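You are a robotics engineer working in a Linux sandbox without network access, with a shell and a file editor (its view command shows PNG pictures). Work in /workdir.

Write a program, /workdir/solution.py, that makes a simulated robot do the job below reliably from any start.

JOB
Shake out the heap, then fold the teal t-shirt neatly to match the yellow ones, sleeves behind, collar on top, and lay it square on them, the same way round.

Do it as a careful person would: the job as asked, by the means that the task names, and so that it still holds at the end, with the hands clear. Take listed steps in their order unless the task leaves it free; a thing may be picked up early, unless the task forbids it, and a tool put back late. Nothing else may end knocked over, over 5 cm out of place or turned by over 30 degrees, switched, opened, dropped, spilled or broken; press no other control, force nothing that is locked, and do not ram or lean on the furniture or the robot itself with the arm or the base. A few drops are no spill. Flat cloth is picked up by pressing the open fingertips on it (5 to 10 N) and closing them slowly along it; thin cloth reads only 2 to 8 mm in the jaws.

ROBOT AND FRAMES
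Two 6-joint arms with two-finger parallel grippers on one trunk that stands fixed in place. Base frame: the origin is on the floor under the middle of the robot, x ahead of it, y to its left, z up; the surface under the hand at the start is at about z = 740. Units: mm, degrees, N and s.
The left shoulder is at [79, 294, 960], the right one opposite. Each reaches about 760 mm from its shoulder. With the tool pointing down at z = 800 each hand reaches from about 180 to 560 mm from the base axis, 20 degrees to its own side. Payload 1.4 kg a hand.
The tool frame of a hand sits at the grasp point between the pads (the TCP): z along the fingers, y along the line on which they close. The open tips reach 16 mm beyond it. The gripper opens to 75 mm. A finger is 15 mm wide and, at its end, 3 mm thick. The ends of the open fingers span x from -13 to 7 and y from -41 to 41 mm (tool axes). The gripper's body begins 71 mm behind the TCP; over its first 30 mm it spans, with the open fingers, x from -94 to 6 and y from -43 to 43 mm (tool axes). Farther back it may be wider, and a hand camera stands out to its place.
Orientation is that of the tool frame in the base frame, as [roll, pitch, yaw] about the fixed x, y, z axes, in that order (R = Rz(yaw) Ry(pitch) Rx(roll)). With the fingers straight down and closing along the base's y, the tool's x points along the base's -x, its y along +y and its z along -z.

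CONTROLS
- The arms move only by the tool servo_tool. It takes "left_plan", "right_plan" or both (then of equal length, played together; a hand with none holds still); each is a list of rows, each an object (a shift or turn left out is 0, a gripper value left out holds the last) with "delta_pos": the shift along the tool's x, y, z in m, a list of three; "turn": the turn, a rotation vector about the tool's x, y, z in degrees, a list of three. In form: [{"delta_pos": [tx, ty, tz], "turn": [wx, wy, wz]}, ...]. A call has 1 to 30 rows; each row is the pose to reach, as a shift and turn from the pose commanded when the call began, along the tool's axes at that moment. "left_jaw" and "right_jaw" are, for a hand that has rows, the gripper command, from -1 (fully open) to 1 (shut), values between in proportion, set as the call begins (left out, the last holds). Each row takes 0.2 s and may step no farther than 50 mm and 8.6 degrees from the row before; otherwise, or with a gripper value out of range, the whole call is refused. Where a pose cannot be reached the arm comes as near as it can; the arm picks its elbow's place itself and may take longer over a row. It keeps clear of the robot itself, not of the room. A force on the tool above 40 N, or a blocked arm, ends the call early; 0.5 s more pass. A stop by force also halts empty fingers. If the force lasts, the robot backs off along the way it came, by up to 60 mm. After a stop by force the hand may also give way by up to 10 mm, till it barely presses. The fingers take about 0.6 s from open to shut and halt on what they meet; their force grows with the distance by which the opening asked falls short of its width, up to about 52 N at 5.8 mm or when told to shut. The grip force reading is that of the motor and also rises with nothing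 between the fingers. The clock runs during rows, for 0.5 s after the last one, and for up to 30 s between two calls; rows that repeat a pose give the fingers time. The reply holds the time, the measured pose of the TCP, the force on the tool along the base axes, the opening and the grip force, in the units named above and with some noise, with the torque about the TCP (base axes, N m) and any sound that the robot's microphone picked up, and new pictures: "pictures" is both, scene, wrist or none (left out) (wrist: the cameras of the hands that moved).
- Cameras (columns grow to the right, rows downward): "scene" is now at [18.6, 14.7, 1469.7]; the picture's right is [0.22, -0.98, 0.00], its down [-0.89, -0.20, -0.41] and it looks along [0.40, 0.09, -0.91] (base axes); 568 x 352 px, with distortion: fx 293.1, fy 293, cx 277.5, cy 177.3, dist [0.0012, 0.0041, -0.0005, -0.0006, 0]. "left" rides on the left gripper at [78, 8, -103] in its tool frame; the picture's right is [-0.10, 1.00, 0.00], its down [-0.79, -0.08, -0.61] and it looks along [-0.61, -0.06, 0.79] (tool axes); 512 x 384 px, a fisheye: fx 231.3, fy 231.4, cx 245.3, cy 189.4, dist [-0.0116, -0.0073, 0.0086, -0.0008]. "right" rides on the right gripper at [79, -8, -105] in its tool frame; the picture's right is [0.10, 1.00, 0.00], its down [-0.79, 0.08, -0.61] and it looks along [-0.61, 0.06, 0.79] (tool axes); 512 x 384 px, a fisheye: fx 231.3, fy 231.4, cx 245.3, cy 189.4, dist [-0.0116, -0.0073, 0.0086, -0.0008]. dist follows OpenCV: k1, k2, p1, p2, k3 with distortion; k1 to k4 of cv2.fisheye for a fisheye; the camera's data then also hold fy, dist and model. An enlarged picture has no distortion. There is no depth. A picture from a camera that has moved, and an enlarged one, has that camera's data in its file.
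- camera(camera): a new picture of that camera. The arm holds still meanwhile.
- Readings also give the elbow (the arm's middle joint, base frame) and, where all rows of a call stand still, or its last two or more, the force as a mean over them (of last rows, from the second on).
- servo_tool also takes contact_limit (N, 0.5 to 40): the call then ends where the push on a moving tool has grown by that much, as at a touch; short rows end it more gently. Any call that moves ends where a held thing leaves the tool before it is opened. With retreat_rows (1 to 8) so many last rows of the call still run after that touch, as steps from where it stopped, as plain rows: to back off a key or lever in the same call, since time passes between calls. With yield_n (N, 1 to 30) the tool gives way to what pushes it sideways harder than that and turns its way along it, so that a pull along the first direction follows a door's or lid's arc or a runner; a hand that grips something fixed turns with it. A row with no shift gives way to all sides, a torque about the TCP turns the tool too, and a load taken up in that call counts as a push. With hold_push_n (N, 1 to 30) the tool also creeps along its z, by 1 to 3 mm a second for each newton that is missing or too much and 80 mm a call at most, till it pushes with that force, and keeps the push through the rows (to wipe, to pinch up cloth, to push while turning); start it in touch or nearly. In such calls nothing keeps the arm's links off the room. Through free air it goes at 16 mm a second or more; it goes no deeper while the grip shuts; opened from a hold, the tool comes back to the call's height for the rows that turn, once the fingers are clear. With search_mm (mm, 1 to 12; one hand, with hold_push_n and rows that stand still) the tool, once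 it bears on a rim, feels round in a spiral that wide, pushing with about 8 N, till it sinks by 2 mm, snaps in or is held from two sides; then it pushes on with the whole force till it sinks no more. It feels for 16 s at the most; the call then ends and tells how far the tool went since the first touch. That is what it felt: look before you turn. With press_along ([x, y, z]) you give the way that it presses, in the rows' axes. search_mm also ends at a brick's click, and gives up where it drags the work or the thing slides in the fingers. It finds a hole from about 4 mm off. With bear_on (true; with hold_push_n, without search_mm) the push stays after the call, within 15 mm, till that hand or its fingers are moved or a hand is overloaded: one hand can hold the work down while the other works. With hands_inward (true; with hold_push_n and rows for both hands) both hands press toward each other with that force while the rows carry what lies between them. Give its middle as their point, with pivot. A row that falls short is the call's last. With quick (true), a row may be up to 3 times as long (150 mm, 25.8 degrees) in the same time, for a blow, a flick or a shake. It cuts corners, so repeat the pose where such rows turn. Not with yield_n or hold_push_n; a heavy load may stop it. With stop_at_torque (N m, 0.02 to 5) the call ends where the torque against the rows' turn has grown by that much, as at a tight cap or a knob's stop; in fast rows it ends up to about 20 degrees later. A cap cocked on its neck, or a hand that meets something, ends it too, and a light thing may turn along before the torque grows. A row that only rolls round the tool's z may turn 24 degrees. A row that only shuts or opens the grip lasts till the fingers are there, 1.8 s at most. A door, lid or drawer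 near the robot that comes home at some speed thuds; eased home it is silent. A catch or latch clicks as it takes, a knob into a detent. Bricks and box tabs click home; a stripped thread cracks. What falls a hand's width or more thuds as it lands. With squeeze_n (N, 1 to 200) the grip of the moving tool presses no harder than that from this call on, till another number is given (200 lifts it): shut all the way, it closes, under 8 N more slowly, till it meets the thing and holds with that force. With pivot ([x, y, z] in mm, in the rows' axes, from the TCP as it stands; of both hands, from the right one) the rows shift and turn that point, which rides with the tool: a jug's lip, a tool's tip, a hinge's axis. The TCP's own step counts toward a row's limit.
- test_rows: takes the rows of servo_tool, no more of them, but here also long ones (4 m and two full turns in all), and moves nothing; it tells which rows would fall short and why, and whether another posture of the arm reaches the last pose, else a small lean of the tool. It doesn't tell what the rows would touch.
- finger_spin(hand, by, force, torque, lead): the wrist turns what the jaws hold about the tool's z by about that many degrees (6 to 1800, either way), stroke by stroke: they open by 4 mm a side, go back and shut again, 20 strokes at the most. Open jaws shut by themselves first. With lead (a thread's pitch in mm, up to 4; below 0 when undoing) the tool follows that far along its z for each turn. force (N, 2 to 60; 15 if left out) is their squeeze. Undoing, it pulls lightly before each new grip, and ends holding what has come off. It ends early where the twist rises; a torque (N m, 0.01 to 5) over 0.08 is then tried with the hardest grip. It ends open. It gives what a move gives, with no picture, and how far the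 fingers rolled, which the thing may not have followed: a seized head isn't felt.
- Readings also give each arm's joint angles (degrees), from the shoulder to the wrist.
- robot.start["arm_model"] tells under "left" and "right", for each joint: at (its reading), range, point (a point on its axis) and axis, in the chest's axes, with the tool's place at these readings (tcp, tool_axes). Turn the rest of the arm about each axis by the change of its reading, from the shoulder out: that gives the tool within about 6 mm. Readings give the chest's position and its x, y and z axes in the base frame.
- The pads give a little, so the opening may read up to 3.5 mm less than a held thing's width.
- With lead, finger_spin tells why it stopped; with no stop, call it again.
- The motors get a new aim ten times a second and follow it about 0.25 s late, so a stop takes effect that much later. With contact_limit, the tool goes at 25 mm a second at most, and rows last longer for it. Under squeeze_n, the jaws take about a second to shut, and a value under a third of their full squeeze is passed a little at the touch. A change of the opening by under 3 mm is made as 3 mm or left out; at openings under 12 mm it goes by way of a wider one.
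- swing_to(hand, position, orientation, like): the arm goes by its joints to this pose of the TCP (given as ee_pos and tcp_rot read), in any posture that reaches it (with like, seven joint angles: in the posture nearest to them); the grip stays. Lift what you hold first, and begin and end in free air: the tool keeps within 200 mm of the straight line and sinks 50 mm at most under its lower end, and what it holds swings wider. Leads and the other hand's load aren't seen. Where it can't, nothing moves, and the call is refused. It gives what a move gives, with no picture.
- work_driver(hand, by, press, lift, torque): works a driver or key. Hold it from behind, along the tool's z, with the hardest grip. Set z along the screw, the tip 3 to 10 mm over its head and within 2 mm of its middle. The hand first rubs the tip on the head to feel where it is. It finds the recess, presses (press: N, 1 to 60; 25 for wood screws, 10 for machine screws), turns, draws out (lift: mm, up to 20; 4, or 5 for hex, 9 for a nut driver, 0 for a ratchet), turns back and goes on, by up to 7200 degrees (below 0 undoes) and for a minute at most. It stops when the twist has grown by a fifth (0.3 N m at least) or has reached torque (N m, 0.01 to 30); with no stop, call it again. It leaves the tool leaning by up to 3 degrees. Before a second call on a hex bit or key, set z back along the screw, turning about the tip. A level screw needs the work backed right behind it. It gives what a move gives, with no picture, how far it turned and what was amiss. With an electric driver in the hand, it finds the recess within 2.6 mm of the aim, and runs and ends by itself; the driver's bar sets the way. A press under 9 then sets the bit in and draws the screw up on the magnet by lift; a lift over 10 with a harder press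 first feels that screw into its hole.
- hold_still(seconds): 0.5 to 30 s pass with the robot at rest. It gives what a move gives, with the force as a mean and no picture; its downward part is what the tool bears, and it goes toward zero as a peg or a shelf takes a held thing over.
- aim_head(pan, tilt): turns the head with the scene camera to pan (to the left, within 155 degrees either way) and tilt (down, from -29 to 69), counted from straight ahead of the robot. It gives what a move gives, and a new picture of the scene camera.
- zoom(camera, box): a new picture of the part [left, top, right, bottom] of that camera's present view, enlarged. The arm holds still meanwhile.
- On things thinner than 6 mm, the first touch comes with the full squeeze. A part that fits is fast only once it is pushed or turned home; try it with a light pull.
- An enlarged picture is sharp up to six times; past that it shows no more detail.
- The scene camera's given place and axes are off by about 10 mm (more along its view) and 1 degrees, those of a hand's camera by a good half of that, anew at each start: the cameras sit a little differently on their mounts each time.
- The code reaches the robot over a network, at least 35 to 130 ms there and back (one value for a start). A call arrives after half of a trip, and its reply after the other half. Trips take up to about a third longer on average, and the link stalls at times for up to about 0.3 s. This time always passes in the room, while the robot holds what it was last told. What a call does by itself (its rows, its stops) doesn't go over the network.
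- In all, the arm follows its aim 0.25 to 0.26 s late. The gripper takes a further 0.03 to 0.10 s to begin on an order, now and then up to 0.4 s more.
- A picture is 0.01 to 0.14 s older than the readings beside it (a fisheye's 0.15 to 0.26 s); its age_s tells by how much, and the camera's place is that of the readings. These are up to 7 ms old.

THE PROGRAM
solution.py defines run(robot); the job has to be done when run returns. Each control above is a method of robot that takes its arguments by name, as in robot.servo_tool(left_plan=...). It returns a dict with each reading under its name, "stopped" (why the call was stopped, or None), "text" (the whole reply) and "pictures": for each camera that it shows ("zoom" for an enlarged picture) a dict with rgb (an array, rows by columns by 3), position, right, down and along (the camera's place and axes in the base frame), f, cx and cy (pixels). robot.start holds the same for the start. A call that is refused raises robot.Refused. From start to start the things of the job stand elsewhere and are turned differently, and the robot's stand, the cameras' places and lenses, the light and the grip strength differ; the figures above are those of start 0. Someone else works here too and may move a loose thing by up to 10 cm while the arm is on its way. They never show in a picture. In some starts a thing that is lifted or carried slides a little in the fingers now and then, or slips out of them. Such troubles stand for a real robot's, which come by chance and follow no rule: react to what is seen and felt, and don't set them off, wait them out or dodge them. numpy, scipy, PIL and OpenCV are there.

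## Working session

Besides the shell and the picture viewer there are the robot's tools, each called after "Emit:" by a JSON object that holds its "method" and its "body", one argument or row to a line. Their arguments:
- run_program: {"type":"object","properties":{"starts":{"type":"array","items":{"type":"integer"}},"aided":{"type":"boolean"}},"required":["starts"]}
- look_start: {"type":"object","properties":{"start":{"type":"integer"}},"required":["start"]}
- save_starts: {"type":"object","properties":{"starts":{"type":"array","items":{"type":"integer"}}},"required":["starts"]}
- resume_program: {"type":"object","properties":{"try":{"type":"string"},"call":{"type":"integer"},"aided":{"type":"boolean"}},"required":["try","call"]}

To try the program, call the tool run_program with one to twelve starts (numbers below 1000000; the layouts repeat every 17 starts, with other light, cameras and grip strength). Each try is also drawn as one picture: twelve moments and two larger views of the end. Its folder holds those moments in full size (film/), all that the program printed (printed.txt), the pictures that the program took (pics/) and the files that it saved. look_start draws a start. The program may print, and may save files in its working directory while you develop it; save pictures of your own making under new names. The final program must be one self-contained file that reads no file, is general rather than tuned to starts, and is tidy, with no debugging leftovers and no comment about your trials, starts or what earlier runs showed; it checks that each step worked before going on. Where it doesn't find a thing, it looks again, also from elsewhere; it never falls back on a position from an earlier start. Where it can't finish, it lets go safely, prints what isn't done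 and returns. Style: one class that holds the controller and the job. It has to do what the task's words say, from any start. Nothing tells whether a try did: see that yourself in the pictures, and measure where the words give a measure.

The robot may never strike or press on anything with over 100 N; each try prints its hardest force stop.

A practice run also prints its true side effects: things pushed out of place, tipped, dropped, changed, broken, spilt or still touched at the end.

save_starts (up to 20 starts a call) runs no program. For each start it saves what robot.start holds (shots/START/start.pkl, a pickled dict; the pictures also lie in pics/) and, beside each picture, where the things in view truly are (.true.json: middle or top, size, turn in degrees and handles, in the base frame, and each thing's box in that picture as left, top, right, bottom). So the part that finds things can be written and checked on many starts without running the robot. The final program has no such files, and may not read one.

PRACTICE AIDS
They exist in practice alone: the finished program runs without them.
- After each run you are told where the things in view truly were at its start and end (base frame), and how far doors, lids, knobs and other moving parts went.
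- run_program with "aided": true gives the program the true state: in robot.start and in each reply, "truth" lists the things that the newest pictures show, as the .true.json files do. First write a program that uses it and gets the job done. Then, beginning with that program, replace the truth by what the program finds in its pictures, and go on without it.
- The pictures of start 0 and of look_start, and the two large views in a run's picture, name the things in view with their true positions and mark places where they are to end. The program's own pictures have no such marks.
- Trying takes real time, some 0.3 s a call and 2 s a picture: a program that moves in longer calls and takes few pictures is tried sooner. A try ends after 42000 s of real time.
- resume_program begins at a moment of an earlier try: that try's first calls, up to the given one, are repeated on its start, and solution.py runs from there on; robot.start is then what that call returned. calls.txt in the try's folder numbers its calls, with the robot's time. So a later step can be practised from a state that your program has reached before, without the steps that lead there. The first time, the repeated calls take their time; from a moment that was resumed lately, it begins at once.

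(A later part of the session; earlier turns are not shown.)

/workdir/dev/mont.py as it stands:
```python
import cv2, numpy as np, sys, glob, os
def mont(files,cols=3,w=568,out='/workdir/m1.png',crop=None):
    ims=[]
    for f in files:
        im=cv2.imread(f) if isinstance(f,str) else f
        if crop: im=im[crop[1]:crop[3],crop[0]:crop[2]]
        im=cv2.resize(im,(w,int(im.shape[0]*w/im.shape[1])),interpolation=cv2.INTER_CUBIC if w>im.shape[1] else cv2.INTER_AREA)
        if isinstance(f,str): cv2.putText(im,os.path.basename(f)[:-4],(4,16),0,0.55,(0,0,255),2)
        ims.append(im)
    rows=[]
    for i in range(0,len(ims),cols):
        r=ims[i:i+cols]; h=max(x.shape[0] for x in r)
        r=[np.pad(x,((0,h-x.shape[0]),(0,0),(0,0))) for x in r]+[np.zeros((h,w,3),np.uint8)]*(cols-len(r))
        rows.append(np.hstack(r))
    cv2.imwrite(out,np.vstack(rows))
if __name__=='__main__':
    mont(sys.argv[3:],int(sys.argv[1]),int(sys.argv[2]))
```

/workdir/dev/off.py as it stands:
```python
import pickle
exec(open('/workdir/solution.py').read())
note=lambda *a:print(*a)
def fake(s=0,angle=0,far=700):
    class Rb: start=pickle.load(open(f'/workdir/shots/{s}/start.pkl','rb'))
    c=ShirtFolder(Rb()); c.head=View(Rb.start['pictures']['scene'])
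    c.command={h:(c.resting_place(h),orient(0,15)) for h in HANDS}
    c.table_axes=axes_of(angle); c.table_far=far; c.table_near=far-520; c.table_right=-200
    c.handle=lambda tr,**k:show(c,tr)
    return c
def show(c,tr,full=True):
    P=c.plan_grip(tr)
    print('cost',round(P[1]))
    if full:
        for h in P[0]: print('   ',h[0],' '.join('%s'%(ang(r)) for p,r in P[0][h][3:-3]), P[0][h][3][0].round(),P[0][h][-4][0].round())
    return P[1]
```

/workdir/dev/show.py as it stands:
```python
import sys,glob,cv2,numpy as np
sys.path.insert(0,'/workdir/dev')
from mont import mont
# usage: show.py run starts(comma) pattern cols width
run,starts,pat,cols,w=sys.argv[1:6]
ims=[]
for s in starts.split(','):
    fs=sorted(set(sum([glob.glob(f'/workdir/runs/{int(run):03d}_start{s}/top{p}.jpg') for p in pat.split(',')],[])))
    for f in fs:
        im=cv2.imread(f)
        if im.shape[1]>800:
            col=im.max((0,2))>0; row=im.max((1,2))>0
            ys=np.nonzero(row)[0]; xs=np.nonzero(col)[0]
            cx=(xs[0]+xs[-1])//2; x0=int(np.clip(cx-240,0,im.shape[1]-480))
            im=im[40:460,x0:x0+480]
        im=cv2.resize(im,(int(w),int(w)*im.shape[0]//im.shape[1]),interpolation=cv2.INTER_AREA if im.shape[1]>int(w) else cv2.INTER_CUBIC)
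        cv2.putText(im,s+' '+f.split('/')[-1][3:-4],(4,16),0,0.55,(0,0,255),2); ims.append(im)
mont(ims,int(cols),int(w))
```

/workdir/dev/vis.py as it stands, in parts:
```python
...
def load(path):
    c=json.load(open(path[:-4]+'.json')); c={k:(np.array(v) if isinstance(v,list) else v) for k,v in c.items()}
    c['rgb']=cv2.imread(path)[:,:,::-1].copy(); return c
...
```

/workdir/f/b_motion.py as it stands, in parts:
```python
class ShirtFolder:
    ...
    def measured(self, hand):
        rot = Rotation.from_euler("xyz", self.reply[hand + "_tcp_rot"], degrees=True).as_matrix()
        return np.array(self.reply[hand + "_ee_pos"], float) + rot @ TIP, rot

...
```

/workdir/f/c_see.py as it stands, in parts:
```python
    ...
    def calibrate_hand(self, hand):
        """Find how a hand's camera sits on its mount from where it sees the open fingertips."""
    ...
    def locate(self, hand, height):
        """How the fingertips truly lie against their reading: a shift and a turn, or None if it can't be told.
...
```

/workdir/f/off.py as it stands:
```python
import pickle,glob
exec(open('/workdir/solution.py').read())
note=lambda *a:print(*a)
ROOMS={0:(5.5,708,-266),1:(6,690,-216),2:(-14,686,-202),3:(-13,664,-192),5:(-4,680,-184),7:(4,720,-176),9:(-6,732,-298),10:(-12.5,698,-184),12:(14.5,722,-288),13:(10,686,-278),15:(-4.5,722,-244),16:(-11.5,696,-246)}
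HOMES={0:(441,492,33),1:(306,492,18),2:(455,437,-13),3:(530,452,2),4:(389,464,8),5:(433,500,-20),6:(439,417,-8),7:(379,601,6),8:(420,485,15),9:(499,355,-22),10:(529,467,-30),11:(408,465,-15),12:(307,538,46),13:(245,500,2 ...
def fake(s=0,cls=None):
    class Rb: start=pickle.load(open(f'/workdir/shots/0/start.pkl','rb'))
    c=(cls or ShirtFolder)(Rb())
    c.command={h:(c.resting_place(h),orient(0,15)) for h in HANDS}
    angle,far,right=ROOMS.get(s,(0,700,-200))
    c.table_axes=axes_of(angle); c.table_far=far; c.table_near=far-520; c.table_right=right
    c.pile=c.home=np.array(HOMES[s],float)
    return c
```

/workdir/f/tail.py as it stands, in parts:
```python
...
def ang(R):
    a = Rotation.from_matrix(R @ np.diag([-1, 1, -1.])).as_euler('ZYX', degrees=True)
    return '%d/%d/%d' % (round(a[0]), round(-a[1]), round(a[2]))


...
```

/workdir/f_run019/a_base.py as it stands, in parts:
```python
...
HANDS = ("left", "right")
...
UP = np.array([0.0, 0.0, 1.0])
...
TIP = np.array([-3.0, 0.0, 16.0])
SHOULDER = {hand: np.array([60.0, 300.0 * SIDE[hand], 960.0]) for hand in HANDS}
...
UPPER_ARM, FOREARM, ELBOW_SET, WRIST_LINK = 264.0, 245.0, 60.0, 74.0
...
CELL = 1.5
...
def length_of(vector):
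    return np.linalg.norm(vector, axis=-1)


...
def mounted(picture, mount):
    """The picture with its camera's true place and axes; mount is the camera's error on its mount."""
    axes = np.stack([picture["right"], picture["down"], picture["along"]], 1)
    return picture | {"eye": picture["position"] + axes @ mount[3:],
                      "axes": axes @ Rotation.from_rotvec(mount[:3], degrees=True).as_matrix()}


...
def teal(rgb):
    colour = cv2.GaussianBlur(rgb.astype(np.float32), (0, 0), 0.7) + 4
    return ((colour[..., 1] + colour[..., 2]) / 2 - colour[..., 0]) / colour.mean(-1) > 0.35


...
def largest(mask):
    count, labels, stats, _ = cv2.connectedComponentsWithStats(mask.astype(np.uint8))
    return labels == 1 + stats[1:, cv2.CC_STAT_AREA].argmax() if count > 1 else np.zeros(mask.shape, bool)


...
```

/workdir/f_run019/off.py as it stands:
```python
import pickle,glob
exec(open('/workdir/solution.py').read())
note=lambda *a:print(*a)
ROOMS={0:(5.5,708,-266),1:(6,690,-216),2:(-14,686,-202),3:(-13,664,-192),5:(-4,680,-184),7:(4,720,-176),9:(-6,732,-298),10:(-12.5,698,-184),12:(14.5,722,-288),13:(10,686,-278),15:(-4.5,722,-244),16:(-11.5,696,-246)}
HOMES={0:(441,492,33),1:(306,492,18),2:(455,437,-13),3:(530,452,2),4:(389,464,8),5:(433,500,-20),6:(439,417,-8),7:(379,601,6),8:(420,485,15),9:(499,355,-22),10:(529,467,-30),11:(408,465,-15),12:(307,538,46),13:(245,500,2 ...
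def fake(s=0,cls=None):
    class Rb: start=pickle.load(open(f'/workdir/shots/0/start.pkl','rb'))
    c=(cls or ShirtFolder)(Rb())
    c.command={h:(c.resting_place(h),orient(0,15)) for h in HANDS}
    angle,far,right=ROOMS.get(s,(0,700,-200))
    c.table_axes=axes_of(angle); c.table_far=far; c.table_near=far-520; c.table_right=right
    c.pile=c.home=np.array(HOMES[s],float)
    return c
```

```bash
cd /workdir/f; cat > jo.py <<'EOF'
exec(open('off.py').read())
import json,sys
sys.path.insert(0,'/workdir/dev')
from mont import mont
def pic(f):
    d=json.load(open(f[:-4]+'.json')); d['rgb']=cv2.imread(f)[...,::-1].copy()
    for k in ('position','right','down','along'): d[k]=np.array(d[k])
    return d
def jac(hand,tip,rot):
    tcp,x,z,base=tip-rot@TIP,rot[:,0],rot[:,2],SHOULDER[hand]
    wrist=tcp-44*x-166.3*z
    out=(wrist-base)*[1,1,0]; out/=length_of(out); n=np.cross(UP,out)
    link=lambda a: out*np.sin(a)+UP*np.cos(a)
    pitch=np.arctan2(z@out,z[2]); fourth=wrist-WRIST_LINK*link(pitch); sh=base+20*out
    ahead,h=(fourth-sh)@out,fourth[2]-base[2]; span,fore=np.hypot(ahead,h),np.hypot(FOREARM,ELBOW_SET)
    bend=np.arccos(np.clip((span**2-UPPER_ARM**2-fore**2)/(2*UPPER_ARM*fore),-1,1))
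    q2=np.arctan2(ahead,h)-np.arctan2(fore*np.sin(bend),UPPER_ARM+fore*np.cos(bend))
    J=[(base,UP),(sh,n),(sh+UPPER_ARM*link(q2),n),(fourth,n),(wrist,link(pitch+np.pi/2)),(wrist,z)]
    return np.array([np.r_[np.radians(np.cross(a,tip-p)),a] for p,a in J]).T
def setup(run,s):
    st=pickle.load(open(f'/workdir/shots/{s}/start.pkl','rb'))
    c=fake(s%17); c.D=f'/workdir/runs/{run:03d}_start{s}/'; c.rel={}
    c.reply=dict(st)
    for h in HANDS:
        tip,rot=c.measured(h); v=mounted(st['pictures'][h],np.zeros(6))
        c.rel[h]=(v['axes'].T@(tip-v['eye']),v['axes'].T@rot)
    return c
def goto(c,h,f):
    p=pic(f); v=mounted(p,np.zeros(6)); tip=v['eye']+v['axes']@c.rel[h][0]; rot=Rotation.from_matrix(v['axes']@c.rel[h][1]).as_matrix()
    c.reply=c.reply|{'pictures':{h:p},h+'_ee_pos':tip-rot@TIP,h+'_tcp_rot':Rotation.from_matrix(rot).as_euler('xyz',degrees=True)}
    c.robot.camera=lambda camera:c.reply
    return tip,rot
def usemap(c,f):
    rgb=cv2.imread(c.D+f)[...,::-1].copy()
    cells=ndimage.binary_dilation(ndimage.binary_fill_holes(largest(teal(rgb))),np.ones((3,3)))
    c.rim_distance=CELL*(ndimage.distance_transform_edt(~cells)-ndimage.distance_transform_edt(cells))
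EOF
cat > o6.py <<'EOF'
exec(open('jo.py').read())
ims=[]
for s in (0,8,13,4,10,3,6,9,14):
    c=setup(20,s)
    for h in ('right','left'):
        fs=sorted(glob.glob(c.D+f'pics/*_{h}.png'))
        goto(c,h,fs[1]); c.calibrate_hand(h)
        usemap(c,'raw02_2.png'); tip,rot=goto(c,h,fs[2]); seen=c.locate(h,2.0)
        e=np.r_[seen[0],Rotation.from_matrix(seen[1]).as_rotvec(degrees=True)]
        J=jac(h,tip,rot); W=1/np.array([3,3,3,.7,.7,.7]); P=np.array([.7,.7,.7,2,2,2])
        q=np.linalg.lstsq(np.vstack([J*W[:,None],np.diag(1/P)]),np.r_[e*W,np.zeros(6)],rcond=None)[0]
        usemap(c,'raw04_4.png'); tip2,rot2=goto(c,h,fs[3]); seen=c.locate(h,4.0)
        e2=None if seen is None else np.r_[seen[0],Rotation.from_matrix(seen[1]).as_rotvec(degrees=True)]
        tip3,rot3=goto(c,h,fs[6])
        print(s,h[0],ang(rot),e,'q',q,'\n      lay pred',jac(h,tip2,rot2)@q,'seen',e2,'end pred',(jac(h,tip3,rot3)@q)[:3],'read z',round(tip3[2]-782))
EOF
python3 o6.py
```

```text
0 r -76/0/1 [-3.2 -7.6 -5.  -1.1  2.7  3.7] q [-0.4  0.6 -0.1  1.3  0.2 -3.5] 
      lay pred [-1.1 -9.3 -4.4 -2.3  0.4  2.8] seen [ 3.9 -9.3 -7.9 -3.1  2.9  2.9] end pred [  4.   -9.3 -11.3] read z 37
0 l -86/5/1 [-2.5  0.2 -0.9 -0.5  1.6  2.4] q [ 0.3  0.2 -0.2  0.7  0.6 -1.9] 
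      lay pred [-1.2 -0.1  0.5  0.   1.3  2.2] seen [ 2.5  4.1 -0.7  1.9  0.6  1.9] end pred [-2.5 -1.5 -0.3] read z 24
8 r -85/-4/1 [-5.7 -8.6 -6.9 -2.9  4.9  3.1] q [-0.2  0.9 -0.4  3.1  1.3 -2.6] 
      lay pred [ -4.2 -14.2  -6.1  -3.9   0.9   1.8] seen [ -4.6 -10.2  -4.7  -4.3   3.8   0.7] end pred [  1.8 -14.1 -17.1] read z 36
8 l -85/5/1 [-2.4 -3.6 -0.7 -1.6 -2.1  1.7] q [-0.1 -0.3  0.5 -1.5  0.7 -1.7] 
      lay pred [ 3.7 -5.2  0.7 -1.1 -0.7  1.6] seen [ 2.6 -4.1  0.4 -0.3 -0.8  2.5] end pred [ 5.7 -3.5 -0.2] read z 22
13 r -72/0/1 [ -0.8 -13.9  -4.   -2.1   2.5  -0.8] q [-0.9  0.4  0.   2.   0.9  0. ] 
      lay pred [ -1.2 -12.5  -6.3  -2.2   1.2  -1.4] seen None end pred [  7.8 -12.6 -10.4] read z 31
13 l -82/1/1 [-1.3 -2.5 -1.7  0.1 -0.4  1.1] q [-0.2  0.1  0.1 -0.4  0.  -1.2] 
      lay pred [ 0.3 -2.2 -1.3  0.  -0.   1. ] seen [ 2.7  1.1 -4.   3.1  0.8  0.5] end pred [ 1.2 -2.4 -1.1] read z 25
4 r -78/4/1 [ 3.1  1.6  1.4 -1.1 -3.4  1.3] q [ 0.6 -0.4  0.1 -1.6  1.9 -0.7] 
      lay pred [ 6.5  2.6  4.7 -0.1 -2.6  0.1] seen None end pred [2.2 5.9 6.6] read z 13
4 l -87/5/1 [-4.3 -0.5 -1.7 -1.8 -0.4  3. ] q [ 0.4 -0.1  0.3 -0.6  1.3 -2.5] 
      lay pred [ 1.9 -2.5  0.9 -1.1  0.6  2.9] seen [ 0.5 -0.5  1.8  0.7  0.5  2.5] end pred [ 2.  -2.6 -0.5] read z 20
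10 r 76/1/0 [-1.5  2.6 -0.9  0.9 -1.3  0.3] q [ 0.2 -0.2  0.3 -0.9 -0.3  0. ] 
      lay pred [-0.1  3.   1.4  0.7 -0.4  0.4] seen [ 0.6  2.6 -0.8 -0.5 -1.9  3.8] end pred [-2.3  3.4  2.9] read z 22
10 l -102/5/1 [ 0.6 -3.9 -0.4 -0.1 -1.4 -3.6] q [-0.5 -0.1  0.2 -0.7 -0.3  2.7] 
      lay pred [-1.5 -2.1 -0.7 -0.2 -1.  -3.2] seen [ 1.  -0.1 -1.6  1.8  0.3 -3.5] end pred [ 2.3 -1.3 -0.5] read z 19
3 r -91/-15/1 [-1.6 -5.2 -3.9 -1.   1.4 -0.5] q [-0.3  0.3  0.   0.9  0.7  0.3] 
      lay pred [-0.6 -5.9 -3.6 -1.1  0.5 -0.9] seen [ 4.2 -4.8 -7.2 -5.   1.  -4.3] end pred [ 3.3 -5.2 -6.7] read z 33
3 l -101/5/1 [-2.2  3.6 -2.2  0.7  1.   2.3] q [ 0.2  0.3  0.   0.5 -0.3 -1.8] 
      lay pred [-0.6  2.5 -2.   0.7  0.8  2. ] seen [ 4.1  0.3  1.7  0.7 -0.2  0.4] end pred [-3.   1.1 -1.8] read z 20
6 r -88/-4/1 [ 1.1 -4.  -2.9 -2.9  0.6 -0.7] q [ 0.3  0.2 -0.2  0.5  2.3  0.9] 
      lay pred [ 2.4 -4.5 -1.6 -1.3 -0.4 -1.9] seen None end pred [ 2.7 -1.7 -3.2] read z 33
6 l -98/5/1 [-0.8  9.8 -1.3  2.9  2.1  4.3] q [ 0.4  0.4 -0.2  1.5 -1.7 -3.3] 
      lay pred [-0.5  7.8 -4.1  2.7  1.9  3.5] seen [ 5.6  6.4 -3.6  2.8  1.3  1.5] end pred [-7.2  5.7 -1.4] read z 25
9 r -96/-9/1 [-1.5 -2.5 -0.3 -0.8 -0.5  1.8] q [ 0.  -0.1  0.1  0.   0.7 -1.7] 
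      lay pred [ 2.2 -2.5  0.3 -1.2 -1.2  0.8] seen [ 1.6  1.8  1.9 -1.7 -0.8  1.2] end pred [ 2.3 -1.4 -0.3] read z 19
9 l -97/5/1 [-1.1 10.5 -2.   6.1  1.3  3.7] q [-0.3  0.6 -0.2  1.9 -4.1 -3.3] 
      lay pred [-3.8 10.6 -9.1  5.2  1.7  2.5] seen [ 5.4  8.1 -0.7  0.6  0.7  0.4] end pred [-10.    7.4  -3.8] read z 16
14 r -87/-4/1 [-0.6 -1.  -2.   0.5  1.   5.3] q [-0.2  0.4 -0.2  0.2 -0.5 -4.7] 
      lay pred [ 1.6 -2.3 -1.8 -2.2 -1.5  3.7] seen None end pred [ 1.9 -3.3 -4.6] read z 27
14 l -87/5/1 [-2.3  1.  -2.1  1.2  0.4  2.1] q [-0.1  0.2  0.1  0.1 -0.8 -1.9] 
      lay pred [-0.5  0.9 -2.9  1.3  0.6  1.6] seen [ 3.8  1.8 -6.5  2.9  0.6  1. ] end pred [-1.3 -0.  -2. ] read z 27
```

```bash
cd /workdir; sed -n 88,127p runs/020_start13/calls.txt | tr '\n' ';'; echo; grep -A30 "^LAID" runs/020_start13/log.txt | grep -v plan | cut -c1-220; python3 dev/show.py 20 13,3,16 '*home*,*trouble*' 5 380
```

```text
88 156.5 s zoom;89 157.1 s zoom;90 161.3 s servo_tool;91 162.6 s servo_tool;92 163.6 s servo_tool;93 165.1 s servo_tool;94 166.3 s servo_tool;95 167.6 s servo_tool;96 168.9 s servo_tool;97 170.1 s servo_tool;98 171.4 s servo_tool;99 172.6 s servo_tool;100 173.9 s servo_tool;101 175.1 s servo_tool;102 177.6 s servo_tool;103 179.1 s aim_head;104 180.3 s aim_head;105 180.5 s zoom;106 181.1 s zoom;107 184.4 s servo_tool;108 185.7 s servo_tool;109 186.8 s servo_tool;110 188.1 s servo_tool;111 189.2 s servo_tool;112 189.4 s camera;113 190.4 s servo_tool;114 192.6 s servo_tool;115 193.5 s swing_to;116 196.5 s servo_tool;117 198.0 s servo_tool;118 199.0 s servo_tool;119 200.2 s servo_tool;120 201.3 s servo_tool;121 202.5 s servo_tool;122 204.6 s servo_tool;123 205.8 s aim_head;124 207.0 s aim_head;125 207.2 s zoom;126 207.8 s zoom;127 209.6 s servo_tool;
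LAID centre [ 5 -1 10] top 34.0 neck [119  15  -2] corners [93 33] [ 89 -22] [32 44] [ 24 -34] open 0.3
  push [ 90. 112. 317.   0.] cost 31 opening 75 -72/-10/0
SEE 6 share 0.25 t=180 real=4377 [(0.3, 816.0, [[377, 574], [391, 520], [316, 566], [333, 489]])]
STACK [295.5 511.9  18.6] expected [246.  496.8  18. ] home [246.  496.8  19.3] [([300.0, 512.0], 19.0), ([313.0, 520.0], 20.0)]
HOME centre [ 5  2 10] top 34.0 neck [118  13  -4] corners [93 34] [ 89 -22] [33 46] [ 24 -32] open 0.3
  push [180. 178.  52.   0.] cost 17 opening 75 19/-15/0
SHORT stopped in row 2 (left hand): the force on the tool passed its limit at 40 N (the readings are from after the stop); the commanded pose is now the measured one []
   at t=189.2 real=4518 | l p=[389 537 747] d=[0 0 0] F=[-8 -6  1] w=75.0
LETGO
  push [180. 178.  52.   0.] cost 11 opening 75 19/-15/0
SEE 7 share 0.21 t=207 real=4758 [(0.29, 816.0, [[320, 547], [332, 493], [259, 542], [272, 465]])]
STACK [236.  488.8  15.9] expected [246.  496.8  18.6] home [246.  496.8  19.3] [([240.0, 489.0], 16.0), ([253.0, 497.0], 17.0)]
HOME centre [ 5  2 10] top 34.0 neck [116  13  -5] corners [93 34] [ 90 -22] [33 46] [ 24 -32] open 0.29
```

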